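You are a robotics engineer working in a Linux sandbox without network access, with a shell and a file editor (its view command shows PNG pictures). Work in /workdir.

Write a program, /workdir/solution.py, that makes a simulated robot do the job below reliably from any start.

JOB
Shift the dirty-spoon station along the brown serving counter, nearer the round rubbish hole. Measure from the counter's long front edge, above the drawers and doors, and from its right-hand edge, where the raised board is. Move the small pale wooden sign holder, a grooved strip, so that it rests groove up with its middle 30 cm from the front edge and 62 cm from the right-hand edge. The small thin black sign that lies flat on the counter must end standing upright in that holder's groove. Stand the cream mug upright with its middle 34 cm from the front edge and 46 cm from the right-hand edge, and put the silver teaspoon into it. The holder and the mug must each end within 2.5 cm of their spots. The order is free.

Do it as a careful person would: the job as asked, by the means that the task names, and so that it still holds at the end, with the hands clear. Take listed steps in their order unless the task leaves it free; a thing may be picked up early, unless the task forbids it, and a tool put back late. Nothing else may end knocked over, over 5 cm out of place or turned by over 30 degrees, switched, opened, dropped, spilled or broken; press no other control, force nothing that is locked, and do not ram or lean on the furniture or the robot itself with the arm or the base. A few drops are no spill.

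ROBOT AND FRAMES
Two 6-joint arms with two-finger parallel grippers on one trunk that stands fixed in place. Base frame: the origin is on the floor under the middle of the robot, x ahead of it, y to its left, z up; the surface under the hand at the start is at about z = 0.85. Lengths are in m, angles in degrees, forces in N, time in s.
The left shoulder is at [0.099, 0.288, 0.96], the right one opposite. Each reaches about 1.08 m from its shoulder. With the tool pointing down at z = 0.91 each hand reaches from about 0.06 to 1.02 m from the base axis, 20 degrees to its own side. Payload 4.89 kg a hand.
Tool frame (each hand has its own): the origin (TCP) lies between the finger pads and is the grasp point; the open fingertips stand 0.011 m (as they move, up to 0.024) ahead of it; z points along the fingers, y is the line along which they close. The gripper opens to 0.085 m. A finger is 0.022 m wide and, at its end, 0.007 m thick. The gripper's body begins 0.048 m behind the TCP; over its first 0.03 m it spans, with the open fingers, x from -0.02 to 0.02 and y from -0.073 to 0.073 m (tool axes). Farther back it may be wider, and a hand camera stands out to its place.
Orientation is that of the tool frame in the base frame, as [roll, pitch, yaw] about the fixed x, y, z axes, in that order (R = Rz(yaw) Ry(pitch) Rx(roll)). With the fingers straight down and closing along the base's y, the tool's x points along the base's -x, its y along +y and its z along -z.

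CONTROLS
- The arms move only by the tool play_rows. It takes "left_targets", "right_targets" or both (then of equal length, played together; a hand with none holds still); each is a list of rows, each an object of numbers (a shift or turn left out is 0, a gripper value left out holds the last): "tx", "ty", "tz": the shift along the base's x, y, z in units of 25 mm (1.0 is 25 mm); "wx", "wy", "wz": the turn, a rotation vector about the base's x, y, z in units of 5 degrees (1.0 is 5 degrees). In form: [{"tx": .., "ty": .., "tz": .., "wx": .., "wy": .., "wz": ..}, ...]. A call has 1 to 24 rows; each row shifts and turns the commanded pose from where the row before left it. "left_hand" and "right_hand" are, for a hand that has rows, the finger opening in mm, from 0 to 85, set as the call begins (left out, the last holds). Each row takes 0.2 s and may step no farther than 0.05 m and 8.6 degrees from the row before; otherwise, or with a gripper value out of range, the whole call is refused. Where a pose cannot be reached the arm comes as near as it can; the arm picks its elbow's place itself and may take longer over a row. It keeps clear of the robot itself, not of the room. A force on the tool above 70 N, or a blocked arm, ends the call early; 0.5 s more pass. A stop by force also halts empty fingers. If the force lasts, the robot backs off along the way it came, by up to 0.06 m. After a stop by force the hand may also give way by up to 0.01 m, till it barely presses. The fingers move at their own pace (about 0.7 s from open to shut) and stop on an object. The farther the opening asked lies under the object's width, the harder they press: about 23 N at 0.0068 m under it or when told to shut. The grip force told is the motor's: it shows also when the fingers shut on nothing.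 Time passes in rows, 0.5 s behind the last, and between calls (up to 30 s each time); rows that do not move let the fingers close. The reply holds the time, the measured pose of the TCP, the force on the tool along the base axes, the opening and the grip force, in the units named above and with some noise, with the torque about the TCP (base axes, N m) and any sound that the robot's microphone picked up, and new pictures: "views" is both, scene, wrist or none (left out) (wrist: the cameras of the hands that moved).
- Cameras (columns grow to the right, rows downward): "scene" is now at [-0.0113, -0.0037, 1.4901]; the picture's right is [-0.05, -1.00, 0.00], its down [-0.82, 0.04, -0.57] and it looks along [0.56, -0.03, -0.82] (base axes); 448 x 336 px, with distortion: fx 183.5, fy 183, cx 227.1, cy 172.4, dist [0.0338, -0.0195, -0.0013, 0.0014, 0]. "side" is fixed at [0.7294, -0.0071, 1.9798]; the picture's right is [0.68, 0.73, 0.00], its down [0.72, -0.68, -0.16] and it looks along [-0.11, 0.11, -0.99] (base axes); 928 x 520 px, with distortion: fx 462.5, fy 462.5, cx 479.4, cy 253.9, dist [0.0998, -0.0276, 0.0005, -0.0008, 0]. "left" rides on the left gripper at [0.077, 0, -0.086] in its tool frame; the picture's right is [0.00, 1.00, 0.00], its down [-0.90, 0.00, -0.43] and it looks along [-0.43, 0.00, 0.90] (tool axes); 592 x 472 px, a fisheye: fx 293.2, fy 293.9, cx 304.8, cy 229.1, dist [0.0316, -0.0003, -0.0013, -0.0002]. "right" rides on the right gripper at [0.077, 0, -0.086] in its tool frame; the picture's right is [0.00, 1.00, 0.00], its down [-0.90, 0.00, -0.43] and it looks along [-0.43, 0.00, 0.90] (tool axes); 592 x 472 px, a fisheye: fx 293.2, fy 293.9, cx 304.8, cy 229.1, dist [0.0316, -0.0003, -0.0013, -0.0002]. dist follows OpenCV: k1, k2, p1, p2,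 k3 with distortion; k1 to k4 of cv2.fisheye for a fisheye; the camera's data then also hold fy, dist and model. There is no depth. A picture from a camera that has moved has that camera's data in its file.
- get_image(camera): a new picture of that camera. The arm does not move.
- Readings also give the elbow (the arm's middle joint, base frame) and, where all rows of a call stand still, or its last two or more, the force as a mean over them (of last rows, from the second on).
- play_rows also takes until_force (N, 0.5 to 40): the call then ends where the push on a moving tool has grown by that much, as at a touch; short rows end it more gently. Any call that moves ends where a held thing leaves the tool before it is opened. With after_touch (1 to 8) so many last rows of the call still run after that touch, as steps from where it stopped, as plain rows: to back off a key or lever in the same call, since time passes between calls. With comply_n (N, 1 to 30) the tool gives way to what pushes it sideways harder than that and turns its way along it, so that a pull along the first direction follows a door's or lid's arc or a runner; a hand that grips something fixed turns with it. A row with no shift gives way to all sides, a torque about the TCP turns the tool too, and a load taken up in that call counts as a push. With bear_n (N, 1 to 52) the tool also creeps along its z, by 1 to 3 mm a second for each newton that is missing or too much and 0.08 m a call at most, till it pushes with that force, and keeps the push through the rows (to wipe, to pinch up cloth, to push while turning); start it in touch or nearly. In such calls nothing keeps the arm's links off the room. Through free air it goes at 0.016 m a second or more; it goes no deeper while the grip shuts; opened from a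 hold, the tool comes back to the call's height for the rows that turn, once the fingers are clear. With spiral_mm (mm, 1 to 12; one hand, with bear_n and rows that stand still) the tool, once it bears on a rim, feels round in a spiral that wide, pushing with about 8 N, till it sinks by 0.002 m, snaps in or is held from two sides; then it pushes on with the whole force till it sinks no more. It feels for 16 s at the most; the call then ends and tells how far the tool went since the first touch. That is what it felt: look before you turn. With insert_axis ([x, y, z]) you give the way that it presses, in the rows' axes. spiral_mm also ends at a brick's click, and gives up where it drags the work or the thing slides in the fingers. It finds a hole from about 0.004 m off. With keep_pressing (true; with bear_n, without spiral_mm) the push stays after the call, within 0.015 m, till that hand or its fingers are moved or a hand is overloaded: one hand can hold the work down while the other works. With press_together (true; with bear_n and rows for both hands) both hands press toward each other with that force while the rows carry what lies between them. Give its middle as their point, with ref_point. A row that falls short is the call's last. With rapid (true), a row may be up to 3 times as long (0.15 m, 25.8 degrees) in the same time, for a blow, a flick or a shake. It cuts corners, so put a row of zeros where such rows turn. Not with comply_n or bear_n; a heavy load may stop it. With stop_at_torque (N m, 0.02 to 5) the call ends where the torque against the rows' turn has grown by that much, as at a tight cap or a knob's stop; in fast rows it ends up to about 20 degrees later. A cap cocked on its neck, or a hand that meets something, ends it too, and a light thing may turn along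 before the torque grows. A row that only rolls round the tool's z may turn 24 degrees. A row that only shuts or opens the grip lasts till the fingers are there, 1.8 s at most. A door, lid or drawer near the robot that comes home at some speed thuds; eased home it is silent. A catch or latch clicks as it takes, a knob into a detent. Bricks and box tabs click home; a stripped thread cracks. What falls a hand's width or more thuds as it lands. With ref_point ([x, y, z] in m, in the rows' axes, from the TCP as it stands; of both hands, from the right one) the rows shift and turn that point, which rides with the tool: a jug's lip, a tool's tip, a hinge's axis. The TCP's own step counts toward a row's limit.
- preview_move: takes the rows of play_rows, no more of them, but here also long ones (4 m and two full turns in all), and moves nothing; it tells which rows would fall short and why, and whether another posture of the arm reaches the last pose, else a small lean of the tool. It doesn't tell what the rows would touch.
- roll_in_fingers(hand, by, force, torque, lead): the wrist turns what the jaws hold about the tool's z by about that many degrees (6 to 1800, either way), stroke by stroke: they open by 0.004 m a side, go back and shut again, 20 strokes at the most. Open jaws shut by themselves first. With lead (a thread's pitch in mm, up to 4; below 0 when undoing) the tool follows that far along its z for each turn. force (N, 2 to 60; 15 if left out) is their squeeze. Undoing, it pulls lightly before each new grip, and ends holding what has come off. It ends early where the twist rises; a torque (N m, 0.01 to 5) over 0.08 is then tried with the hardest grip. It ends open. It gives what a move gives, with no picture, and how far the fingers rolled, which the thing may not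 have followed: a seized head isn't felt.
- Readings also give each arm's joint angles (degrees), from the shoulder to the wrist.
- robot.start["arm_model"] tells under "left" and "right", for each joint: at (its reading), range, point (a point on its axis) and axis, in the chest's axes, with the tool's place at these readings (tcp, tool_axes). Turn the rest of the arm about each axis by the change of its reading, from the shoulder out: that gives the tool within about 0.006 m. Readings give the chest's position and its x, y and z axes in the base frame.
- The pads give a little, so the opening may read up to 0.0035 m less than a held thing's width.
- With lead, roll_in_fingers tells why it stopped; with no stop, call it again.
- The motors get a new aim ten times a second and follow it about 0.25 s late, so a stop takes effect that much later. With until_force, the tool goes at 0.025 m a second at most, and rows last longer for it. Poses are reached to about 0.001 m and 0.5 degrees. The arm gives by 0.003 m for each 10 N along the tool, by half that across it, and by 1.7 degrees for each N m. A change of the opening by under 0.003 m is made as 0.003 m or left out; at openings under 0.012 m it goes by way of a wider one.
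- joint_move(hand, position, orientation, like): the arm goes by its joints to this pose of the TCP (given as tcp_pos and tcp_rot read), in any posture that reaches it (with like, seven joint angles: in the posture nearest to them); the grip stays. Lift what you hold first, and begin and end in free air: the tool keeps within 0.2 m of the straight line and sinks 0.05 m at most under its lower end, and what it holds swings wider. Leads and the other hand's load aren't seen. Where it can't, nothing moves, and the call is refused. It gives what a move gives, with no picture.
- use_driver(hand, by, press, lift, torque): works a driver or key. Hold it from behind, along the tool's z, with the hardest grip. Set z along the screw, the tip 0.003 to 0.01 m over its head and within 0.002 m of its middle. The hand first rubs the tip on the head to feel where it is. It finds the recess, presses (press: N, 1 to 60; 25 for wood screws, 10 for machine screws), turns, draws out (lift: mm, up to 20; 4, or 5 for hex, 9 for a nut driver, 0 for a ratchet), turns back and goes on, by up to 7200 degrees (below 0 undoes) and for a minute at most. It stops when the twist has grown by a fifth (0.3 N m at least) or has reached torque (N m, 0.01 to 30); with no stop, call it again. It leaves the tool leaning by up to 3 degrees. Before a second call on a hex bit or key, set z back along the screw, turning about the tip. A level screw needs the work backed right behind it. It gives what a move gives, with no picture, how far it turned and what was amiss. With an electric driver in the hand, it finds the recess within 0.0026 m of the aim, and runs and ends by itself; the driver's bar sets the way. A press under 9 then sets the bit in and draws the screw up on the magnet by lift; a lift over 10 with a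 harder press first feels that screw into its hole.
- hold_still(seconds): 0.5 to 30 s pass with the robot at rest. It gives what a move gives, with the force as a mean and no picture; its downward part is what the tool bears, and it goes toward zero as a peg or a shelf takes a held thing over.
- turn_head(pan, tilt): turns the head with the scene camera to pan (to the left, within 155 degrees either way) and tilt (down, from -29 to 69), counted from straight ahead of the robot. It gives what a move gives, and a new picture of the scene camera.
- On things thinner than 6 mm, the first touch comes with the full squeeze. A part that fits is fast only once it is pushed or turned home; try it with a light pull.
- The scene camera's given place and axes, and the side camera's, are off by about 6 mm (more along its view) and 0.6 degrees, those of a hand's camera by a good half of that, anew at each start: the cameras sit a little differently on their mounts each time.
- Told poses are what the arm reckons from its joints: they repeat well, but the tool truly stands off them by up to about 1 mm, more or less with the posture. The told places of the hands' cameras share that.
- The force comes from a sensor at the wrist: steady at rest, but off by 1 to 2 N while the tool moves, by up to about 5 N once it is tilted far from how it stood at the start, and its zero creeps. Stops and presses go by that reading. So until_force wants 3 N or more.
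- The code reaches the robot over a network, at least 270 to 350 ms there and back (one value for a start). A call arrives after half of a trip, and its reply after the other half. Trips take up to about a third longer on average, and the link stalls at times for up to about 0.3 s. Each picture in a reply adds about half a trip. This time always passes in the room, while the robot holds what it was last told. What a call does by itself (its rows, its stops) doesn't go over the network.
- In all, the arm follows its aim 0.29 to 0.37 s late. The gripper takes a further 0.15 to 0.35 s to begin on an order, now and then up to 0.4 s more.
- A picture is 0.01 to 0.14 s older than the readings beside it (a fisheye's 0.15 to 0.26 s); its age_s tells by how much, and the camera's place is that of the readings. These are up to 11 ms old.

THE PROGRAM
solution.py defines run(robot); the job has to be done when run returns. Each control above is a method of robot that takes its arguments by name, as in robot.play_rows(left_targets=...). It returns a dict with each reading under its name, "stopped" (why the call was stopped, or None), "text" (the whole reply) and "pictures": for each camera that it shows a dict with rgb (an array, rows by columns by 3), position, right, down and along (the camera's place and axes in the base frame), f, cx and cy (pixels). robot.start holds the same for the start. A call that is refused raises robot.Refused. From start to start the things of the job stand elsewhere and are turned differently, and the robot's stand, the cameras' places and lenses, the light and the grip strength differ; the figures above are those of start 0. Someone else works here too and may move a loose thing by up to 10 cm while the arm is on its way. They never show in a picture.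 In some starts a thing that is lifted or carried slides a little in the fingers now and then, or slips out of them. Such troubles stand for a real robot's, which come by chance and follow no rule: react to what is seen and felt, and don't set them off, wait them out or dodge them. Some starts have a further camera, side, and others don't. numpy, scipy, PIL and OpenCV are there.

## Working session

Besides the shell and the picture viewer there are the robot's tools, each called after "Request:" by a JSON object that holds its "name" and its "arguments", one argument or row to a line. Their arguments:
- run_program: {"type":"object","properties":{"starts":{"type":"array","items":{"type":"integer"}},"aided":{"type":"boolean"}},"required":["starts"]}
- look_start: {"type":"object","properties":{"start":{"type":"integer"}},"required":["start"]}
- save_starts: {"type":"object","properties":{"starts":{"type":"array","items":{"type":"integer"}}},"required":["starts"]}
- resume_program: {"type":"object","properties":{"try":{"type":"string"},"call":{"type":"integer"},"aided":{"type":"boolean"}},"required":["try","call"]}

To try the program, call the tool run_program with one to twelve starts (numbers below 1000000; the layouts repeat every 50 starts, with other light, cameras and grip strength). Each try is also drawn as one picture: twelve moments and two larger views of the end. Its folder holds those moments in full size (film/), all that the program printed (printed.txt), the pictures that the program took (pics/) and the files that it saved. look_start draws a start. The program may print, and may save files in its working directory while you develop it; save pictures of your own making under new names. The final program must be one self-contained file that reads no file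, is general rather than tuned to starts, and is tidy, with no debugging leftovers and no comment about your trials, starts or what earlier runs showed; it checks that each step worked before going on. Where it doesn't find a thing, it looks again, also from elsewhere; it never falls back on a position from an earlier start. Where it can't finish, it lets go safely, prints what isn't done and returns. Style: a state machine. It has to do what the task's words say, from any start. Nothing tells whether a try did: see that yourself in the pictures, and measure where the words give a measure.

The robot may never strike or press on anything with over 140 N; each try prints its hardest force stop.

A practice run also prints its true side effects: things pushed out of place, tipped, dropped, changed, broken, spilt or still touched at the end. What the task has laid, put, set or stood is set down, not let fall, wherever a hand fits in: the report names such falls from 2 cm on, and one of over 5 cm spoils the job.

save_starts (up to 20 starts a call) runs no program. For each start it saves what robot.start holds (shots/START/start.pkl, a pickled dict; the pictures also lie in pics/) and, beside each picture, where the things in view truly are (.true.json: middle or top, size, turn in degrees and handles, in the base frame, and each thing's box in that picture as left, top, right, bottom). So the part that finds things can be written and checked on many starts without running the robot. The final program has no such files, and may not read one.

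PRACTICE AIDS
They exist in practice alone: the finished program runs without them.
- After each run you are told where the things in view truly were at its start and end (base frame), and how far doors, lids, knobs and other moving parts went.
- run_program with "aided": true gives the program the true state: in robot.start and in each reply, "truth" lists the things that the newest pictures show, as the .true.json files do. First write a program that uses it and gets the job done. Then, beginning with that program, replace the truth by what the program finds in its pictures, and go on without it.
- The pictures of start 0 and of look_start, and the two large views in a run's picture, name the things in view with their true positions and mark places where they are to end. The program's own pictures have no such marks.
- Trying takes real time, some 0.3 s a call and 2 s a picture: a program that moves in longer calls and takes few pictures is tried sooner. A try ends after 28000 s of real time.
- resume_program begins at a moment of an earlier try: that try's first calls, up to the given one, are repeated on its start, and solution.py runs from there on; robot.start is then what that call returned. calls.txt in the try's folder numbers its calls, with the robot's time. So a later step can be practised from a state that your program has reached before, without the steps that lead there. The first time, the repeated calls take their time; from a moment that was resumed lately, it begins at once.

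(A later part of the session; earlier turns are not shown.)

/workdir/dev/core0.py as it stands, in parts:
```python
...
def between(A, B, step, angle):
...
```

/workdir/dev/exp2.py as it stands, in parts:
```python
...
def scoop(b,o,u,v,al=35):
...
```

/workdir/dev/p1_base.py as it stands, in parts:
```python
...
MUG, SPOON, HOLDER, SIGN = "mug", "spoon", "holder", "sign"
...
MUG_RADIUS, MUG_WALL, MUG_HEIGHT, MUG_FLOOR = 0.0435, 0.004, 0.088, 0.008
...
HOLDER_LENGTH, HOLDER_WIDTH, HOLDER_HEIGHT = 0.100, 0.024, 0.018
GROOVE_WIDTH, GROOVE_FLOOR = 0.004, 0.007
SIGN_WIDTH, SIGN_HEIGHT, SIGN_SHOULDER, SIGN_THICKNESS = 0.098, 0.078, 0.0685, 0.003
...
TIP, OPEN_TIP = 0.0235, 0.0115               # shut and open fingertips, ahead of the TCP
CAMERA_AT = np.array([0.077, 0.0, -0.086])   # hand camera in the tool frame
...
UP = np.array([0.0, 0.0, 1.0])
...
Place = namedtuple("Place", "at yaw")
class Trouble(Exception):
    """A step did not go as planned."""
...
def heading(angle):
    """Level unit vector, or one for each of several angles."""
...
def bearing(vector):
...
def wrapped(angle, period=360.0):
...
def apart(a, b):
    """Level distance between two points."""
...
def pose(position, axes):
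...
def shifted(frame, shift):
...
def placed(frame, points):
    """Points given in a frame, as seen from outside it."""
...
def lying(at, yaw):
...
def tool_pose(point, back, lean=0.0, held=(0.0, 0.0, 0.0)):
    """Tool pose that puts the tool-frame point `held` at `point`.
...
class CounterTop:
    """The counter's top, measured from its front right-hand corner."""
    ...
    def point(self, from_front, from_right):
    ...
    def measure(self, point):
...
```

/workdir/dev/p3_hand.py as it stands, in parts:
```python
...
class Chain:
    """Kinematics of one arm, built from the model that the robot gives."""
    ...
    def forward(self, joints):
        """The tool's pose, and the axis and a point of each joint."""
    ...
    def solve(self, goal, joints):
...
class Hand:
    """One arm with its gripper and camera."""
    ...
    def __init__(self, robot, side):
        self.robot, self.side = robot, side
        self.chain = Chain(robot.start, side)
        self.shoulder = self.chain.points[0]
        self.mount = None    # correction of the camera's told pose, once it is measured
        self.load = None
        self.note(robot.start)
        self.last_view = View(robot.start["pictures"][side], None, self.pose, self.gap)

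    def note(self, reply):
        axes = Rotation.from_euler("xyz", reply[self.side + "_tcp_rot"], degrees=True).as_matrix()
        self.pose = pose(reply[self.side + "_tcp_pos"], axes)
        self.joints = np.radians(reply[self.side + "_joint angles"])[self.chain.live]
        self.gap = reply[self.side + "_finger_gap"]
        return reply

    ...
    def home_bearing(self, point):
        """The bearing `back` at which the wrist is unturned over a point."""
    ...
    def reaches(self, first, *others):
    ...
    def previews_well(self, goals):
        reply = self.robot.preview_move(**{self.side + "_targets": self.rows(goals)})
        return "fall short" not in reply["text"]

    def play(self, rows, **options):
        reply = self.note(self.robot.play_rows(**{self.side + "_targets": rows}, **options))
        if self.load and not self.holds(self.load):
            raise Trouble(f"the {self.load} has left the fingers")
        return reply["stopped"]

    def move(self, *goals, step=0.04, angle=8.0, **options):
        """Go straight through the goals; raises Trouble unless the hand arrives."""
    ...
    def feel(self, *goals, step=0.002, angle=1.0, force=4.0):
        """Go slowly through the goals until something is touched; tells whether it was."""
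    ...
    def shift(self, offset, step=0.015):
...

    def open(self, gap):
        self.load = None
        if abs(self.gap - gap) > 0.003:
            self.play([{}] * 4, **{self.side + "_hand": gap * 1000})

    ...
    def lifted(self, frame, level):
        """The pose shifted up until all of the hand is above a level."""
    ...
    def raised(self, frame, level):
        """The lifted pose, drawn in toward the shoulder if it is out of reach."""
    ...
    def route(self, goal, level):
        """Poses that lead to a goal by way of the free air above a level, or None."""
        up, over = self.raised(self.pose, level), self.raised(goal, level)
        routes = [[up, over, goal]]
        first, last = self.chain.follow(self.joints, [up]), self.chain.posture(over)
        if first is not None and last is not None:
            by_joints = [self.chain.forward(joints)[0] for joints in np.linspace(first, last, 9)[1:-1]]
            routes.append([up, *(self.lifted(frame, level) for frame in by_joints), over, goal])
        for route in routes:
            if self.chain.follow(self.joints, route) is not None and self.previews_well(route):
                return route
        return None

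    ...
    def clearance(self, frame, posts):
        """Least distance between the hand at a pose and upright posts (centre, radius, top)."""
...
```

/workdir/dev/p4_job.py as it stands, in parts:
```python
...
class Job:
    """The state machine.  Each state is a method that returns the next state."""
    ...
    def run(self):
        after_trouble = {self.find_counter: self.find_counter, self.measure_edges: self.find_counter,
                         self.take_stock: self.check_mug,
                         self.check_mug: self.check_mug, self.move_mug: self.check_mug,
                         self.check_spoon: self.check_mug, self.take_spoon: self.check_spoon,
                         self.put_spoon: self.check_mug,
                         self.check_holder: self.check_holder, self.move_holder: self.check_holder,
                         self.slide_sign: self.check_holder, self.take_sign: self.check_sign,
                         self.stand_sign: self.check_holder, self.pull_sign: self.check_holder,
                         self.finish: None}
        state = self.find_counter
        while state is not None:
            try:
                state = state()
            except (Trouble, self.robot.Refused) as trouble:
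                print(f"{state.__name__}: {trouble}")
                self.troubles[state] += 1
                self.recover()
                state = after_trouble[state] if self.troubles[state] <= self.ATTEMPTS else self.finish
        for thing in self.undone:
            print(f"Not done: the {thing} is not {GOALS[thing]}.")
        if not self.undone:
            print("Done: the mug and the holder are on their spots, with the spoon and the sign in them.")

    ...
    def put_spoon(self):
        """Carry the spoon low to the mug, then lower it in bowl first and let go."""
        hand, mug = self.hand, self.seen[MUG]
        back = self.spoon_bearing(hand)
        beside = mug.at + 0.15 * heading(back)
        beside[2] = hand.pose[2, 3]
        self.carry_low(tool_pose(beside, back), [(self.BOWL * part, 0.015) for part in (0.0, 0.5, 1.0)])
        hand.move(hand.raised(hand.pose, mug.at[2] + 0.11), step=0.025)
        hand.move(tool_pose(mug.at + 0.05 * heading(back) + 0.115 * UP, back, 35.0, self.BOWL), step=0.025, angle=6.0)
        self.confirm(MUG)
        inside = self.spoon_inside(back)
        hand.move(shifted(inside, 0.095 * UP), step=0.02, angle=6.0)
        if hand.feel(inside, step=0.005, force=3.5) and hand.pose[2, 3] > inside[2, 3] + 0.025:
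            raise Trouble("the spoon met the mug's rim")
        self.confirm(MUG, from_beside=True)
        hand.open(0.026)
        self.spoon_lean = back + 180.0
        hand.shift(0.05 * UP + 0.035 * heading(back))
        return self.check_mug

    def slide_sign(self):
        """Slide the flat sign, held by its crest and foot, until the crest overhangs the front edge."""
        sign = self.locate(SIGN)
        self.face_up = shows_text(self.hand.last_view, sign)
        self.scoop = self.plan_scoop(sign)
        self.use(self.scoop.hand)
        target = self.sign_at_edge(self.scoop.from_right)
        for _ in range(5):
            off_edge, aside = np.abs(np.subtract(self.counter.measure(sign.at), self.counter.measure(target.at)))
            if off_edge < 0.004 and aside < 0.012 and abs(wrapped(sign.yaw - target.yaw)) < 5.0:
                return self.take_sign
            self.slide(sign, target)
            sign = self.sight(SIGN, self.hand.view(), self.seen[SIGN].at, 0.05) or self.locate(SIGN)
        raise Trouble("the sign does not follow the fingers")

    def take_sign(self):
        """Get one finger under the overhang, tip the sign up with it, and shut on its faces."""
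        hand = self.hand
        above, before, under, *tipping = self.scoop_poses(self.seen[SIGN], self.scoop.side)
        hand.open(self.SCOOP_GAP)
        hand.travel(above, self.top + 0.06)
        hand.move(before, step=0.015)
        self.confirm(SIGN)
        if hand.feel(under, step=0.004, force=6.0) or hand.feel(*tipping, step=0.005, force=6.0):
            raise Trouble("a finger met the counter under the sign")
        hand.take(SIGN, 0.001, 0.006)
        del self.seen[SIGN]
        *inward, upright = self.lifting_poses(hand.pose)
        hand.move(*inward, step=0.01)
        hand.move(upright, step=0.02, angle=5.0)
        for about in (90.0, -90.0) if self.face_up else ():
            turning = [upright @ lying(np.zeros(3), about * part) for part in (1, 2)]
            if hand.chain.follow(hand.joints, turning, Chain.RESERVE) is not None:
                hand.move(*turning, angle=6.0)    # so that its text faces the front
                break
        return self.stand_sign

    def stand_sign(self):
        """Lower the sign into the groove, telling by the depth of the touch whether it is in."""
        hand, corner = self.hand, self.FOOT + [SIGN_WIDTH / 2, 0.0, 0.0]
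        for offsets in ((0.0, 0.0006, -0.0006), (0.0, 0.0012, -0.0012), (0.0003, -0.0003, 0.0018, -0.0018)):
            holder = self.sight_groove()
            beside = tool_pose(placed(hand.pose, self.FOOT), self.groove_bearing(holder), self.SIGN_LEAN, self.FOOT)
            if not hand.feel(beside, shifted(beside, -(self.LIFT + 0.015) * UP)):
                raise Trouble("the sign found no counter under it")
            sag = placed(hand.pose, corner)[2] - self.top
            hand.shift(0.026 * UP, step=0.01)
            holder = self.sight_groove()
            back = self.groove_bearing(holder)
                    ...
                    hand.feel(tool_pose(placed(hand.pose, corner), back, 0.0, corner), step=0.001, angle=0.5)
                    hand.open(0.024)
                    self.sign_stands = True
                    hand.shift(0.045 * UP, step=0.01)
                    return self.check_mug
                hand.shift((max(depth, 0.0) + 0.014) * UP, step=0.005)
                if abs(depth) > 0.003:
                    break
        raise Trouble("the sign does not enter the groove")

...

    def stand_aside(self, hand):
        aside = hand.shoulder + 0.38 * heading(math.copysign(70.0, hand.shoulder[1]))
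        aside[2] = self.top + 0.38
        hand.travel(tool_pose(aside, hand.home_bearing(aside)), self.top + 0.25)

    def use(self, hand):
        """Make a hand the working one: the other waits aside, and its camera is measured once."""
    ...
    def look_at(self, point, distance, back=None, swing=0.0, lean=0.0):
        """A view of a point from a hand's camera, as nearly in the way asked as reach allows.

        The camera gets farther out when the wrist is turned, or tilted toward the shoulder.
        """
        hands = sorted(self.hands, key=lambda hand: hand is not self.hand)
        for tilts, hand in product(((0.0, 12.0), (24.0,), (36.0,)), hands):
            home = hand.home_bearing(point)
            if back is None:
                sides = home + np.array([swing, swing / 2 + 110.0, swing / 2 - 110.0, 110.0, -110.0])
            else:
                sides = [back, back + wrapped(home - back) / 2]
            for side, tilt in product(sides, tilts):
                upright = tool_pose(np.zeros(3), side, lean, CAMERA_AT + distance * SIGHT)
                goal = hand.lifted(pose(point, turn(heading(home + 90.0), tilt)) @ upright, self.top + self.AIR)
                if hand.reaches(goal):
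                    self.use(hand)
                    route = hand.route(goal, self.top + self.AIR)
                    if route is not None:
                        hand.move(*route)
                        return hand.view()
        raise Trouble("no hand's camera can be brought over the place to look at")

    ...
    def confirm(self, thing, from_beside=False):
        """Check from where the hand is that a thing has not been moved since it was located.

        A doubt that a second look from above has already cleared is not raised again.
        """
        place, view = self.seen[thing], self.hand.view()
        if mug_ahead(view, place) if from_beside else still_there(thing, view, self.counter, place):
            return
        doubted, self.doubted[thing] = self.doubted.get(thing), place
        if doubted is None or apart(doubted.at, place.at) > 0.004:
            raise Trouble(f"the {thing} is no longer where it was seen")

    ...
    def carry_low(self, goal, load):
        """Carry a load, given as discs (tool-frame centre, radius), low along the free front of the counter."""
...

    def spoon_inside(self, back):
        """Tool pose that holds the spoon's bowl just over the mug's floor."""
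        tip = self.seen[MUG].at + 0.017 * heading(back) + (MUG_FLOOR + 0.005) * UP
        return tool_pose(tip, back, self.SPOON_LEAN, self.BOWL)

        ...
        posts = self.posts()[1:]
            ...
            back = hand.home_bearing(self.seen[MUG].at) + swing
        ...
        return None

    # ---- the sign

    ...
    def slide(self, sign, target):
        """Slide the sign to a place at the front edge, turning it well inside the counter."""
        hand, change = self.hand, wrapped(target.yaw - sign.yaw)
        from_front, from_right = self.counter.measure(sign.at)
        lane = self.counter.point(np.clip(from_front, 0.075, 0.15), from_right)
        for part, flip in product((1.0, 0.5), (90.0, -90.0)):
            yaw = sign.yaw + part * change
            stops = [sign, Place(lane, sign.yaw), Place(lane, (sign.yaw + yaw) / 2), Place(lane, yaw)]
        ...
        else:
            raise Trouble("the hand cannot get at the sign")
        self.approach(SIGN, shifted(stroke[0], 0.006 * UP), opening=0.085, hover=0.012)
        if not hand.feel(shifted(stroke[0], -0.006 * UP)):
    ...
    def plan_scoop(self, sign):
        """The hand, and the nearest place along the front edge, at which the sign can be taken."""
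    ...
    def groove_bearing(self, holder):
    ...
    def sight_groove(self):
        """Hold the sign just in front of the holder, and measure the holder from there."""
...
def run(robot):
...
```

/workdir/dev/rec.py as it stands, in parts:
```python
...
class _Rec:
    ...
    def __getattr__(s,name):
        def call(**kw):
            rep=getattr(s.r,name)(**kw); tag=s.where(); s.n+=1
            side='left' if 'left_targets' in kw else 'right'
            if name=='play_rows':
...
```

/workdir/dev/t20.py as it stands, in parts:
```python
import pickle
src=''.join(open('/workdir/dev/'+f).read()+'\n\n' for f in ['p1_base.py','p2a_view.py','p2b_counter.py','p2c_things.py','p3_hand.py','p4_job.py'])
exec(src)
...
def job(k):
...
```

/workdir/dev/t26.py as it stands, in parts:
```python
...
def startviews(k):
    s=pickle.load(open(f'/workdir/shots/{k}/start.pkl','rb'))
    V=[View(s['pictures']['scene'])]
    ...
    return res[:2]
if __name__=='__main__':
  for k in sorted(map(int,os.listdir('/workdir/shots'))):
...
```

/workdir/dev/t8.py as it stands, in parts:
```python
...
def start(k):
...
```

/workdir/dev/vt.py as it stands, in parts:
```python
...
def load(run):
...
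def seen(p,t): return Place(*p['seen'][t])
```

```bash
cd /workdir/dev; python3 - <<'E'
s=open('p3_hand.py').read()
s=s.replace('''    def open(self, gap):
''','''    def line_up(self, held, goal, across):
        """Nudge the hand sideways until a tool-frame point reads as being in line with a goal."""
        for _ in range(8):
            miss = (goal - placed(self.pose, held)) @ across
            if abs(miss) < 0.00025:
                return
            self.shift(0.7 * miss * across)

    def open(self, gap):
''')
open('p3_hand.py','w').write(s)
s=open('p4_job.py').read()
old=s[s.index("        for offsets in ((0.0, 0.0006, -0.0006)"):s.index('''        raise Trouble("the sign does not enter the groove")''')]
new='''        for spacing in (0.0007, 0.001, 0.0005):
            holder = self.sight_groove()
            beside = tool_pose(placed(hand.pose, self.FOOT), self.groove_bearing(holder), self.SIGN_LEAN, self.FOOT)
            if not hand.feel(beside, shifted(beside, -(self.LIFT + 0.015) * UP)):
                raise Trouble("the sign found no counter under it")
            sag = placed(hand.pose, corner)[2] - self.top
            hand.shift(0.026 * UP, step=0.01)
            holder = self.sight_groove()
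            back = self.groove_bearing(holder)
            across = heading(back + 90.0)
            for offset in spacing * np.array([0, 1, -1, 2, -2]):
                mouth = holder.at + SIGN_WIDTH / 2 * heading(back) + offset * across + (HOLDER_HEIGHT + sag) * UP
                hand.move(tool_pose(mouth + 0.011 * UP, back, self.SIGN_LEAN, corner), step=0.01)
                hand.line_up(corner, mouth, across)
                touched = hand.feel(shifted(hand.pose, -0.027 * UP), step=0.0012)
                depth = mouth[2] - placed(hand.pose, corner)[2]
                if touched and 0.0038 < depth < 0.0145:
                    hand.feel(tool_pose(placed(hand.pose, corner), back, 0.0, corner), step=0.001, angle=0.5)
                    hand.open(0.024)
                    self.sign_stands = True
                    hand.shift(0.045 * UP, step=0.01)
                    return self.check_mug
                hand.shift((max(depth, 0.0) + 0.011) * UP, step=0.005)
                if abs(depth) > 0.003:
                    break
'''
s=s.replace(old,new)
open('p4_job.py','w').write(s)
E
cat > mock.py <<'E'
# kinematic dry run with perfect perception
import pickle,sys,json,random,traceback
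src=''.join(open('/workdir/dev/'+f).read()+'\n\n' for f in ['p1_base.py','p2a_view.py','p2b_counter.py','p2c_things.py','p3_hand.py','p4_job.py'])
exec(compile(src,'sol','exec'))
START=[pickle.load(open(f'/workdir/shots/{k}/start.pkl','rb')) for k in(0,6,20,28)]
class View:
    def __init__(s,picture,mount=None,tool=None,gap=None):
        s.tool=tool; s.position=placed(tool,CAMERA_AT) if tool is not None else None
W=None
def flat(T): return Place(np.array([*T[:2,3],0.85]),bearing(T[:3,0]))
class World:
    Refused=type('Refused',(Exception,),{})
    def __init__(s,seed,stand=None,shove=True):
        global W; W=s
        s.rng=r=random.Random(seed); s.start=r.choice(START)
        yaw,u,v=stand or r.choice([(45,u,v) for u in(-.21,-.21,-.26) for v in(1.14,1.19,1.24)]+[(0,-.46,.74),(0,r.choice([-.36,-.41,-.46,-.51]),r.choice([.64,.69,.74,.79,.84]))])
        s.stand=(yaw,u,v); c=s.c=CounterTop(0.85*UP-u*heading(yaw)-v*heading(yaw+90),yaw,1.12)
        s.T={MUG:lying(c.point(.358,.97)-0.0135*heading(yaw-138),yaw-138),HOLDER:lying(c.point(.308,1.035),yaw-127),SIGN:lying(c.point(.101,.96),yaw+180),
             SPOON:lying(c.point(r.uniform(.12,.2),r.uniform(.58,.72)),r.uniform(0,360))}
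        s.ch={k:Chain(s.start,k) for k in('left','right')}; s.q={k:np.radians(s.start[k+'_joint angles'])[s.ch[k].live] for k in s.ch}
        s.P={k:s.ch[k].forward(s.q[k])[0] for k in s.ch}; s.gap={k:.085 for k in s.ch}
        s.held=None; s.in_mug=s.stands=False; s.log=[]; s.calls=0; s.rows=0; s.faceup=False
        s.shove=r.choice([MUG,SPOON,HOLDER,SIGN]) if shove else None; s.slip=r.choice([None,None,SPOON,SIGN,HOLDER,MUG]) if shove else None; s.slipat=r.uniform(.02,.4); s.near={}
    def reply(s,stopped=None):
        d={'stopped':stopped,'text':'','pictures':{'left':None,'right':None,'scene':None}}
        for k in s.ch:
            q=np.zeros(7); q[s.ch[k].live]=np.degrees(s.q[k])
            d.update({k+'_tcp_pos':s.P[k][:3,3],k+'_tcp_rot':Rotation.from_matrix(s.P[k][:3,:3]).as_euler('xyz',degrees=True),k+'_joint angles':q,k+'_finger_gap':s.gap[k]})
        return d
    def preview_move(s,**k): return {'text':''}
    def get_image(s,camera): return s.reply()
    def turn_head(s,**k): return s.reply()
    def touches(s,side,P):
        g=s.gap[side]; tip=TIP-0.012*(g/0.085)**2.5
        pts=placed(P,[(x,y*(g/2+.004),tip) for x in(-.011,.011) for y in(-1,1)])
        if np.any((pts[:,2]<.8499)&(s.c.measure(pts)[0]>0.002)): return True
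        if s.held:
            t,rel=s.held; T=P@rel
            if t in(MUG,HOLDER): return T[2,3]<.8499
            if t==SIGN and abs(T[2,2])<.3:
                lo=placed(T,[(-SIGN_HEIGHT/2,y,0) for y in(-.049,.049)]); lo=lo[np.argmin(lo[:,2])]
                loc=placed(np.linalg.inv(s.T[HOLDER]),lo)
                return lo[2]<.85+(0 if abs(loc[1])>.012 else GROOVE_FLOOR)
        return False
    def posts(s):
        out={}
        if not(s.held and s.held[0]==MUG):
            at,yaw=flat(s.T[MUG]); out['mug']=[(at,MUG_RADIUS,.85+MUG_HEIGHT),(at+.058*heading(yaw),.01,.93)]
        if not(s.held and s.held[0]==HOLDER):
            at,yaw=flat(s.T[HOLDER]); out['holder']=[(at+x*heading(yaw),.012,.85+(.085 if s.stands else .018)) for x in(-.04,-.02,0,.02,.04)]
        out['food']=[(s.c.point(u,v),.05,.85+h) for u,v,h in((.5,.98,.1),(.5,.92,.1),(.49,.85,.04),(.49,.75,.04),(.49,.65,.04),(.49,.55,.05),(.49,.48,.05),(.43,1.23,.08))]
        out['rack']=[(s.c.point(.68,v),.08,1.35) for v in(.6,.7,.8,.9)]+[(s.c.point(.58,1.25),.09,1.12)]
        return out
    def play_rows(s,until_force=None,**k):
        side='left' if 'left_targets' in k else 'right'; s.calls+=1; ch=s.ch[side]; hand=[h for h in s.job.hands if h.side==side][0]
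        names=[f.name for f in traceback.extract_stack()]; state=names[names.index('run')+1]
        if side+'_hand' in k:
            g=k[side+'_hand']/1000
            if g==0:
                t=s.taking; s.held=(t,np.linalg.inv(s.P[side])@s.T[t]); s.carried=0
                s.gap[side]={MUG:.005,HOLDER:.024,SPOON:.009,SIGN:.078 if state=='slide_sign' else .003}[t]
                if t==SIGN and state!='slide_sign':
                    s.stands=False; s.held=(t,pose(Job.FOOT-[0,0,SIGN_HEIGHT/2],np.array([[0,1,0],[0,0,-1],[-1,0,0.]])))
            else:
                s.gap[side]=g
                if s.held:
                    t=s.held[0]; s.held=None
                    if t==SPOON and state=='put_spoon': s.in_mug=True
                    if t==SIGN and state=='stand_sign': s.stands=True
                    elif not(t==SPOON and s.in_mug): s.T[t]=lying(*flat(s.T[t]))
        for row in k[side+'_targets']:
            s.rows+=1; P=s.P[side]
            d=np.array([row.get(a,0) for a in('tx','ty','tz')])*.025; w=np.radians([row.get(a,0)*5. for a in('wx','wy','wz')])
            G=pose(P[:3,3]+d,cv2.Rodrigues(w)[0]@P[:3,:3])
            if d[2]<0 and s.touches(side,G):
                if until_force: return s.reply('force')
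                s.log.append(f'RAM {state}')
            q=ch.solve(G,s.q[side])
            if q is None or np.any(q<ch.low-.05) or np.any(q>ch.high+.035):
                s.log.append(f'LIMIT {".".join(names[names.index("run")+1:-3])} {None if q is None else np.degrees(q).round()}'); return s.reply('blocked')
            s.q[side],s.P[side]=q,G
            for n,posts in s.posts().items():
                if (n,state) in(('mug','move_mug'),('holder','move_holder'),('mug','put_spoon'),('holder','stand_sign'),('holder','pull_sign')): continue
                c=hand.clearance(G,posts)
                if s.held and s.held[0]==MUG: c=min(c,min(apart(s.T[MUG][:3,3],at)-r-MUG_RADIUS if top>s.T[MUG][2,3] else 1 for at,r,top in posts))
                if c<-0.001: s.near[n,state]=min(s.near.get((n,state),0),round(c*1000))
            if s.held:
                t,rel=s.held; s.T[t]=G@rel; s.carried+=np.linalg.norm(d)
                if t==s.slip and s.carried>s.slipat and state in('move_mug','move_holder','put_spoon','stand_sign') and s.T[t][2,3]<.92:
                    s.slip=None; s.held=None; s.gap[side]=0; at,yaw=flat(s.T[t])
                    if t==SIGN:
                        yaw=bearing(G[:3,1])+s.rng.choice([0,180]); at=at+.039*heading(yaw); s.faceup=s.rng.random()<.5
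                    s.T[t]=lying(at,yaw+s.rng.uniform(-20,20)); s.log.append(f'slip {t} uv{np.round(s.c.measure(at),2)}'); return s.reply('left the tool')
        return s.reply()
    def do_shove(s,t):
        s.shove=None; at,yaw=flat(s.T[t]); R={MUG:.055,HOLDER:.05,SIGN:.06,SPOON:.06}
        for _ in range(100):
            new=at+s.rng.uniform(.03,.1)*heading(s.rng.uniform(0,360)); u,v=s.c.measure(new)
            if .045<u<.43-R[t]*.7 and v<1.08+u and all(apart(new,T[:3,3])>(R[t]+R[o])*.85 for o,T in s.T.items() if o!=t):
                s.T[t]=lying(new,yaw+s.rng.uniform(-30,30)); s.log.append(f'shove {t} uv{np.round((u,v),2)}'); return
def rough_counter(v,top): return CounterTop(W.c.point(0,W.rng.uniform(-.08,.03)),W.c.yaw,1.16)
def measure_counter(v,r): return CounterTop(W.c.corner,W.c.yaw,1.15)
def measure_mount(v,p): return np.eye(4),.85
def find(t,view,c,centre,radius):
    if (t==SPOON and W.in_mug) or (t==SIGN and W.stands) or apart(W.T[t][:3,3],centre)>radius: return None
    return flat(W.T[t])
def still_there(t,view,c,place):
    if W.shove==t: W.do_shove(t)
    return apart(W.T[t][:3,3],place.at)<.008
def mug_ahead(v,m): return True
def spoon_in_mug(v,m): return (1.0 if W.in_mug else 0),bearing(W.T[SPOON][:3,0])+180
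def sign_in_holder(v,h): return .8 if W.stands else 0
def shows_text(v,s): return W.faceup
_take=Hand.take
def take(s,t,a,b): W.taking=t; _take(s,t,a,b)
Hand.take=take
def print(*a): W.log.append(' '.join(map(str,a)))
def one(seed,**k):
    w=World(seed,**k); w.job=j=Job(w)
    try: j.run()
    except Exception: w.log.append('CRASH '+traceback.format_exc()[-500:])
    ok=w.log[-1].startswith('Done') and not w.near and not any(l.startswith(('RAM','LIMIT')) for l in w.log)
    odd=[l for l in w.log[:-1] if not l.startswith(('shove','slip')) and 'no longer' not in l and 'left the fingers' not in l]
    return ok and not odd,w
if __name__=='__main__':
    import builtins,multiprocessing as mp
    def f(seed):
        ok,w=one(seed); L=[]
        for l in w.log:
            if l not in L and 'no longer' not in l and 'left the fingers' not in l: L.append(l[:110])
        return None if ok else f'{seed} {w.stand} {w.near} '+' | '.join(dict.fromkeys(L))
    cv2.setNumThreads(1); n=0
    for r in mp.Pool(2).imap(f,range(int(sys.argv[1]),int(sys.argv[2]))):
        if r: n+=1; builtins.print(r,flush=True)
    builtins.print('odd',n)
E
export OMP_NUM_THREADS=1 OPENBLAS_NUM_THREADS=1; time python3 mock.py 0 20 | cut -c1-420
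```

```text
0 (45, -0.21, 1.19) {('mug', 'worker'): -12, ('holder', 'worker'): -6} take_spoon: no hand can get at the spoon | shove holder uv[0.35 1.04] | slide_sign: the fingers shut to 3 mm, which is not the sign | Not done: the spoon is not in the mug. | Not done: the sign is not standing in the holder.
1 (45, -0.21, 1.19) {('mug', 'worker'): -12, ('holder', 'worker'): -6} shove spoon uv[0.1  0.65] | take_spoon: no hand can get at the spoon | slide_sign: the fingers shut to 3 mm, which is not the sign | Not done: the spoon is not in the mug. | Not done: the sign is not standing in the holder.
2 (45, -0.21, 1.24) {('mug', 'worker'): -12, ('holder', 'worker'): -6} take_spoon: no hand can get at the spoon | shove holder uv[0.38 1.05] | slide_sign: the fingers shut to 3 mm, which is not the sign | Not done: the spoon is not in the mug. | Not done: the sign is not standing in the holder.
3 (0, -0.46, 0.74) {('mug', 'worker'): -12, ('holder', 'worker'): -6} take_spoon: no hand can get at the spoon | shove sign uv[0.05 1.  ] | slide_sign: the fingers shut to 3 mm, which is not the sign | Not done: the spoon is not in the mug. | Not done: the sign is not standing in the holder.
4 (45, -0.26, 1.14) {('mug', 'worker'): -12, ('holder', 'worker'): -6} take_spoon: no hand can get at the spoon | shove holder uv[0.36 1.05] | slide_sign: the fingers shut to 3 mm, which is not the sign | Not done: the spoon is not in the mug. | Not done: the sign is not standing in the holder.
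5 (45, -0.21, 1.14) {('mug', 'worker'): -12, ('holder', 'worker'): -6} shove mug uv[0.31 0.91] | take_spoon: no hand can get at the spoon | slide_sign: the fingers shut to 3 mm, which is not the sign | Not done: the spoon is not in the mug. | Not done: the sign is not standing in the holder.
6 (45, -0.21, 1.14) {('mug', 'worker'): -12, ('holder', 'worker'): -6} take_spoon: no hand can get at the spoon | shove holder uv[0.24 0.98] | slide_sign: the fingers shut to 3 mm, which is not the sign | Not done: the spoon is not in the mug. | Not done: the sign is not standing in the holder.
7 (0, -0.41, 0.79) {('mug', 'worker'): -12, ('holder', 'worker'): -6} shove mug uv[0.3  0.94] | take_spoon: no hand can get at the spoon | slide_sign: the fingers shut to 3 mm, which is not the sign | Not done: the spoon is not in the mug. | Not done: the sign is not standing in the holder.
8 (45, -0.21, 1.24) {('mug', 'worker'): -12, ('holder', 'worker'): -6} shove spoon uv[0.09 0.63] | take_spoon: no hand can get at the spoon | slide_sign: the fingers shut to 3 mm, which is not the sign | Not done: the spoon is not in the mug. | Not done: the sign is not standing in the holder.
9 (45, -0.21, 1.24) {('mug', 'worker'): -12, ('holder', 'worker'): -6} take_spoon: no hand can get at the spoon | shove sign uv[0.16 0.92] | slide_sign: the fingers shut to 3 mm, which is not the sign | Not done: the spoon is not in the mug. | Not done: the sign is not standing in the holder.
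10 (0, -0.46, 0.74) {('mug', 'worker'): -12, ('holder', 'worker'): -6} take_spoon: no hand can get at the spoon | shove holder uv[0.37 1.06] | slide_sign: the fingers shut to 3 mm, which is not the sign | Not done: the spoon is not in the mug. | Not done: the sign is not standing in the holder.
11 (45, -0.26, 1.24) {('mug', 'worker'): -12, ('holder', 'worker'): -6} take_spoon: no hand can get at the spoon | shove sign uv[0.16 0.97] | slide_sign: the fingers shut to 3 mm, which is not the sign | Not done: the spoon is not in the mug. | Not done: the sign is not standing in the holder.
12 (0, -0.46, 0.84) {('mug', 'worker'): -12, ('holder', 'worker'): -6} take_spoon: no hand can get at the spoon | shove sign uv[0.11 1.05] | slide_sign: the fingers shut to 3 mm, which is not the sign | Not done: the spoon is not in the mug. | Not done: the sign is not standing in the holder.
13 (0, -0.46, 0.69) {('mug', 'worker'): -12, ('holder', 'worker'): -6} shove spoon uv[0.22 0.62] | take_spoon: no hand can get at the spoon | slide_sign: the fingers shut to 3 mm, which is not the sign | Not done: the spoon is not in the mug. | Not done: the sign is not standing in the holder.
14 (45, -0.21, 1.19) {('mug', 'worker'): -12, ('holder', 'worker'): -6} take_spoon: no hand can get at the spoon | shove sign uv[0.16 1.03] | slide_sign: the fingers shut to 3 mm, which is not the sign | Not done: the spoon is not in the mug. | Not done: the sign is not standing in the holder.
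15 (45, -0.21, 1.14) {('mug', 'worker'): -12, ('holder', 'worker'): -6} shove spoon uv[0.09 0.69] | take_spoon: no hand can get at the spoon | slide_sign: the fingers shut to 3 mm, which is not the sign | Not done: the spoon is not in the mug. | Not done: the sign is not standing in the holder.
16 (45, -0.21, 1.19) {('mug', 'worker'): -12, ('holder', 'worker'): -6} take_spoon: no hand can get at the spoon | shove holder uv[0.32 1.08] | slide_sign: the fingers shut to 3 mm, which is not the sign | Not done: the spoon is not in the mug. | Not done: the sign is not standing in the holder.
17 (45, -0.21, 1.19) {('mug', 'worker'): -12, ('holder', 'worker'): -6} take_spoon: no hand can get at the spoon | shove holder uv[0.28 1.12] | slide_sign: the fingers shut to 3 mm, which is not the sign | Not done: the spoon is not in the mug. | Not done: the sign is not standing in the holder.
18 (45, -0.21, 1.24) {('mug', 'worker'): -12, ('holder', 'worker'): -6} shove spoon uv[0.15 0.67] | take_spoon: no hand can get at the spoon | slide_sign: the fingers shut to 3 mm, which is not the sign | Not done: the spoon is not in the mug. | Not done: the sign is not standing in the holder.
19 (45, -0.21, 1.14) {('mug', 'worker'): -12, ('holder', 'worker'): -6} shove spoon uv[0.18 0.76] | take_spoon: no hand can get at the spoon | slide_sign: the fingers shut to 3 mm, which is not the sign | Not done: the spoon is not in the mug. | Not done: the sign is not standing in the holder.
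odd 20
real	0m17.979s
user	0m34.659s
sys	0m0.138s
```

```bash
cd /workdir/dev; sed -i "s/names=\[f.name for f in traceback.extract_stack()\]; state=/names=[f.name for f in traceback.extract_stack() if f.filename=='sol']+['']; state=/" mock.py; export OMP_NUM_THREADS=1 OPENBLAS_NUM_THREADS=1; time python3 mock.py 0 60 | cut -c1-330 | tail -30
```

```text
2 (45, -0.21, 1.24) {} slip spoon uv[0.36 0.46] | take_spoon: no hand can get at the spoon | shove holder uv[0.29 1.07] | Not done: the spoon is not in the mug.
6 (45, -0.21, 1.14) {} slip spoon uv[0.36 0.46] | take_spoon: no hand can get at the spoon | shove holder uv[0.29 1.11] | Not done: the spoon is not in the mug.
27 (45, -0.21, 1.14) {} slip spoon uv[0.36 0.46] | take_spoon: no hand can get at the spoon | shove holder uv[0.29 0.99] | Not done: the spoon is not in the mug.
28 (0, -0.46, 0.74) {} shove sign uv[0.16 1.03] | slide_sign: the hand cannot get at the sign | Not done: the sign is not standing in the holder.
30 (0, -0.36, 0.84) {} slip mug uv[0.35 0.92] | LIMIT put_spoon.move [43. 70.  3. 86. 90. -0.] | put_spoon: the left hand did not arrive: blocked | shove sign uv[0.16 0.93] | Not done: the spoon is not in the mug.
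32 (45, -0.21, 1.19) {('rack', 'check_mug'): -24, ('rack', 'take_spoon'): -24} shove mug uv[0.33 0.93] | LIMIT put_spoon.move None | put_spoon: the left hand did not arrive: blocked | Not done: the spoon is not in the mug.
36 (45, -0.21, 1.19) {} shove spoon uv[0.13 0.61] | slip spoon uv[0.36 0.46] | take_spoon: no hand can get at the spoon | Not done: the spoon is not in the mug.
40 (45, -0.21, 1.19) {} slip spoon uv[0.36 0.46] | take_spoon: no hand can get at the spoon | shove holder uv[0.23 1.04] | Not done: the spoon is not in the mug.
52 (45, -0.26, 1.19) {('rack', 'take_spoon'): -28} shove spoon uv[0.24 0.56] | LIMIT put_spoon.move None | put_spoon: the left hand did not arrive: blocked | Not done: the spoon is not in the mug.
54 (45, -0.21, 1.19) {} slip spoon uv[0.36 0.46] | take_spoon: no hand can get at the spoon | shove sign uv[0.12 0.93] | Not done: the spoon is not in the mug.
odd 10
real	0m44.805s
user	1m28.383s
sys	0m0.184s
```

```bash
cd /workdir/dev; python3 - <<'E'
s=open('p3_hand.py').read()
old=s[s.index("            by_joints = ["):s.index("        for route in routes:")]
new='''            between = []
            for joints, straight in zip(np.linspace(first, last, 9)[1:-1], np.linspace(up, over, 9)[1:-1, :3, 3]):
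                frame = self.chain.forward(joints)[0]
                bulge = apart(frame[:3, 3], self.shoulder) - max(apart(straight, self.shoulder), 0.45)
                inward = heading(bearing(self.shoulder - frame[:3, 3]))
                between.append(self.lifted(shifted(frame, max(bulge, 0.0) * inward), level))
            routes.append([up, *between, over, goal])
'''
s=s.replace(old,new)
s=s.replace('''        """Poses that lead to a goal by way of the free air above a level, or None."""
''','''        """Poses that lead to a goal by way of the free air above a level, or None.

        Where the straight way would pass a joint's limit, the joints turn evenly instead.
        """
''')
open('p3_hand.py','w').write(s)

s=open('p4_job.py').read()
old=s[s.index("        beside = mug.at + 0.15 * heading(back)"):s.index("        if hand.feel(inside, step=0.005")]
new='''        beside, over, poised, inside = self.spoon_poses(back)
        self.carry_low(beside, [(self.BOWL * part, 0.015) for part in (0.0, 0.5, 1.0)])
        hand.move(hand.raised(hand.pose, self.top + 0.11), step=0.025)
        hand.move(over, step=0.025, angle=6.0)
        self.confirm(MUG)
        hand.move(poised, step=0.02, angle=6.0)
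'''
s=s.replace(old,new)
s=s.replace('''        hand, mug = self.hand, self.seen[MUG]
        back = self.spoon_bearing(hand)
''','''        hand, back = self.hand, self.spoon_bearing(self.hand)
''')
old=s[s.index("    def spoon_inside(self, back):"):s.index("    # ---- the sign")]
new='''    def spoon_poses(self, back):
        """Tool poses that hold the spoon beside the mug, over it, poised to enter, and just over its floor."""
        mug, side = self.seen[MUG].at, heading(back)
        inside = tool_pose(mug + 0.017 * side + (MUG_FLOOR + 0.005) * UP, back, self.SPOON_LEAN, self.BOWL)
        return [tool_pose(mug + 0.15 * side + (TIP + self.LIFT) * UP, back),
                tool_pose(mug + 0.05 * side + 0.115 * UP, back, 35.0, self.BOWL), shifted(inside, 0.095 * UP), inside]

    def spoon_bearing(self, hand):
        """The side from which a hand can lower the spoon into the mug, or None."""
        posts = self.posts()[1:]
        for room, swing in product((0.02, 0.004), (0.0, -15.0, 15.0, -30.0, 30.0, -45.0, 45.0)):
            back = hand.home_bearing(self.seen[MUG].at) + swing
            poses = self.spoon_poses(back)
            if hand.clearance(poses[-1], posts) > room and hand.reaches(*poses):
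                return back
        return None

'''
s=s.replace(old,new)
# slide with either hand
s=s.replace('''        self.scoop = self.plan_scoop(sign)
        self.use(self.scoop.hand)
''','''        self.scoop = self.plan_scoop(sign)
''')
s=s.replace('''        hand = self.hand
        above, before, under, *tipping''','''        hand = self.scoop.hand
        self.use(hand)
        above, before, under, *tipping''')
s=s.replace('''        hand, change = self.hand, wrapped(target.yaw - sign.yaw)
''','''        change = wrapped(target.yaw - sign.yaw)
''')
s=s.replace('''        for part, flip in product((1.0, 0.5), (90.0, -90.0)):
''','''        for hand, part, flip in product(self.by_preference(self.scoop.hand), (1.0, 0.5), (90.0, -90.0)):
''')
s=s.replace('''            raise Trouble("the hand cannot get at the sign")
''','''            raise Trouble("no hand can get at the sign")
        self.use(hand)
''')
s=s.replace('''        hands = sorted(self.hands, key=lambda hand: hand is not self.hand)
        for tilts, hand in product(((0.0, 12.0), (24.0,), (36.0,)), hands):''','''        for tilts, hand in product(((0.0, 12.0), (24.0,), (36.0,)), self.by_preference(self.hand)):''')
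s=s.replace('''    def stand_aside(self, hand):''','''    def by_preference(self, first):
        return sorted(self.hands, key=lambda hand: hand is not first)

    def stand_aside(self, hand):''')
open('p4_job.py','w').write(s)
s=open('mock.py').read()
s=s.replace("and s.T[t][2,3]<.92:","and s.T[t][2,3]<.92 and (t!=SPOON or s.P[side][2,3]<.92):")
open('mock.py','w').write(s)
E
export OMP_NUM_THREADS=1 OPENBLAS_NUM_THREADS=1; time python3 mock.py 0 400 | cut -c1-300 | tail -40
```

```text
30 (0, -0.36, 0.84) {} slip mug uv[0.35 0.92] | take_spoon: no hand can get at the spoon | shove sign uv[0.16 0.93] | Not done: the spoon is not in the mug.
32 (45, -0.21, 1.19) {} shove mug uv[0.33 0.93] | take_spoon: no hand can get at the spoon | Not done: the spoon is not in the mug.
52 (45, -0.26, 1.19) {} take_spoon: no hand can get at the spoon | Not done: the spoon is not in the mug.
126 (0, -0.51, 0.69) {} slip mug uv[0.28 0.83] | shove spoon uv[0.15 0.74] | LIMIT take_sign.move None | take_sign: the right hand did not arrive: blocked | set_down: the right hand has no way to its next pose | Done: the mug and the holder are on their spots, with the spoon and the sign in them.
133 (45, -0.21, 1.24) {('food', 'move_mug'): -4} shove mug uv[0.37 0.89] | slip mug uv[0.35 0.85] | Done: the mug and the holder are on their spots, with the spoon and the sign in them.
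177 (0, -0.46, 0.74) {} slip mug uv[0.3  0.78] | shove sign uv[0.09 1.04] | LIMIT take_sign.move [ 45.  70.   6.  76.  90. 135.] | take_sign: the right hand did not arrive: blocked | set_down: the right hand has no way to its next pose | Done: the mug and the holder are on their spots, with the spoo
178 (45, -0.21, 1.24) {('food', 'move_mug'): -11} shove mug uv[0.39 0.92] | slip sign uv[0.23 0.62] | Done: the mug and the holder are on their spots, with the spoon and the sign in them.
183 (45, -0.21, 1.24) {('food', 'move_mug'): -3} shove mug uv[0.38 0.9 ] | Done: the mug and the holder are on their spots, with the spoon and the sign in them.
184 (45, -0.21, 1.24) {} shove spoon uv[0.16 0.76] | slip sign uv[0.25 0.64] | slide_sign: no hand can get at the sign | Not done: the sign is not standing in the holder.
187 (45, -0.21, 1.24) {} shove spoon uv[0.25 0.6 ] | slip sign uv[0.31 0.62] | slide_sign: no hand can get at the sign | Not done: the sign is not standing in the holder.
190 (45, -0.21, 1.24) {} shove spoon uv[0.23 0.6 ] | take_spoon: no hand can get at the spoon | Not done: the spoon is not in the mug.
198 (0, -0.51, 0.64) {} take_spoon: no hand can get at the spoon | shove holder uv[0.39 1.05] | LIMIT take_sign.move None | take_sign: the right hand did not arrive: blocked | set_down: the right hand has no way to its next pose | LIMIT take_sign.move [ 41.  73.   1.  74.  90. 131.] | Not done: the 
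216 (45, -0.26, 1.19) {} slip mug uv[0.31 0.78] | take_spoon: no hand can get at the spoon | shove holder uv[0.26 1.11] | Not done: the spoon is not in the mug.
253 (0, -0.51, 0.69) {} take_spoon: no hand can get at the spoon | shove sign uv[0.09 0.88] | Not done: the spoon is not in the mug.
272 (0, -0.46, 0.64) {} shove holder uv[0.35 0.95] | slip holder uv[0.29 0.71] | LIMIT take_sign.move None | take_sign: the right hand did not arrive: blocked | set_down: the right hand has no way to its next pose | Done: the mug and the holder are on their spots, with the spoon and the sign in them
280 (0, -0.51, 0.64) {} shove mug uv[0.39 0.92] | LIMIT take_sign.move None | take_sign: the right hand did not arrive: blocked | set_down: the right hand has no way to its next pose | LIMIT take_sign.move [ 41.  73.   1.  74.  90. 131.] | slip sign uv[0.15 0.76] | Done: the mug and the holder are o
297 (45, -0.21, 1.24) {} take_spoon: no hand can get at the spoon | shove sign uv[0.09 1.01] | slip sign uv[0.1  0.67] | Not done: the spoon is not in the mug.
352 (0, -0.41, 0.64) {} shove sign uv[0.18 0.99] | LIMIT take_sign.move None | take_sign: the right hand did not arrive: blocked | LIMIT recover.set_down.lay_sign.shift.move [ 51.  71.   5.  79.  94. 141.] | set_down: the right hand did not arrive: blocked | LIMIT recover.back_off.shift.move [ 52.  
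354 (0, -0.41, 0.64) {('food', 'move_mug'): -15} shove mug uv[0.39 0.94] | Done: the mug and the holder are on their spots, with the spoon and the sign in them.
357 (45, -0.21, 1.24) {} shove spoon uv[0.21 0.69] | slip sign uv[0.31 0.62] | slide_sign: no hand can get at the sign | Not done: the sign is not standing in the holder.
388 (0, -0.46, 0.74) {} shove spoon uv[0.13 0.54] | take_spoon: no hand can get at the spoon | Not done: the spoon is not in the mug.
398 (0, -0.46, 0.74) {('food', 'move_mug'): -11} shove mug uv[0.38 0.94] | Done: the mug and the holder are on their spots, with the spoon and the sign in them.
odd 22
real	4m49.001s
user	9m31.896s
sys	0m0.594s
```

```bash
cd /workdir/dev; sed -n 8,24p exp1.py | cut -c1-170; ls ../runs | head -8; for r in ../runs/001* ../runs/002*; do echo $r; grep -i "drag\|sign" $r/printed.txt | cut -c1-190 | head -9; done; for r in ../runs/01[0-3]*; do grep -h "^[0-9]* [0-9.]* stand_sign.feel r n2[34]" $r/log.txt | head -1 | sed 's/.*pos\[[^,]*,[^,]*, \([0-9.]*\)\].*/\1/' | tr '\n' ' '; done; echo; python3 - <<'E'
from t20 import *
for k in (0,20):
  c=job(k).counter; T={}
  for cam in('scene','left','right','side'):
    try:
        for t in json.load(open(f'/workdir/shots/{k}/pics/000_{cam}.true.json'))['things']: T[t['name'],tuple(t.get('centre') or t.get('top') or [0])]=t
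    except FileNotFoundError: pass
  if k==20:
   for (n,_),t in T.items():
    p=t.get('centre') or t.get('top')
    if p is None or any(w in n for w in('sachet ','biscuit','mini','bagel','drawer','door','apple','banana','orange')) and 'plate' not in n and 'jar' not in n and 'basket' not in n: continue
    u,v=c.measure(np.array(p))
    if u<0.75 and p[2]>0.84: print(n,round(u,3),round(v,3),p[2],t.get('size'),t.get('yaw'))
E
```

```text
        t=b.truth[SIGN]; sg=np.array(t['centre']); sg[2]=0.85
        cr=heading(t['yaw']-90)
        if abs((sg-o)@u-0.039+over)<0.003 and cr@-u>0.998: return
        R=tool_axes(bearing(cr))
        b.move('right',pose(sg+0.08*UP-0.02*cr,R),grip=40); b.pic('right','low')
        b.move('right',pose(sg+0.036*UP-0.02*cr,R),step=0.02); b.pic('right','near'); b.show(SIGN)
        if np.linalg.norm((b.truth[SIGN]['centre']-sg)[:2])>0.004: continue
        r=b.move('right',pose(sg+0.015*UP-0.02*cr,R),step=0.002,until_force=4,tag='touch')
        T=b.T('right'); d=(sg-o)@u-0.039+over
        G=pose(sg-d*u+0.02*u,tool_axes(ub+180)); G[2,3]=T[2,3]
        r=b.move('right',G,step=0.008,bear_n=6,tag='drag')
        T=b.T('right'); b.move('right',shifted(T,0.06*UP),step=0.02); b.pic('right','slid'); b.show(SIGN)
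def scoop(b,o,u,v,al=35):
    sg=np.array(b.truth[SIGN]['centre']); crest=sg-0.039*u; crest[2]=0.85
    print('overhang',-(crest-o)@u)
    assert -(crest-o)@u>0.025
    g=0.04; dd=0.026
003_start20
004_start0
005_start7
006_start1
007_start1
008_start2
009_start2
010_start0
../runs/001*
../runs/002*
0.9428 0.9319 0.9308 0.9315 0.9326 0.9333 0.9319 0.9319 0.9327 0.9385 0.9324 0.9324 0.9329 0.9332 0.931 0.9405 
sign holder 0.308 1.034 0.859 [0.101, 0.024, 0.018] -127.0
middle counter top 0.34 0.64 0.85 [0.48, 0.15] -90.0
dirty spoons sign 0.101 0.96 0.851 [0.098, 0.003, 0.078] -90.0
dirty spoons holder groove 0.308 1.034 0.857 [0.1, 0.004] -127.0
dirty spoon mug 0.358 0.97 0.894 [0.087, 0.114, 0.088] -48.0
teaspoon 0.134 0.668 0.855 [0.13, 0.027, 0.01] -74.0grep: ../runs/001*/printed.txt: No such file or directory
grep: ../runs/002*/printed.txt: No such file or directory
```

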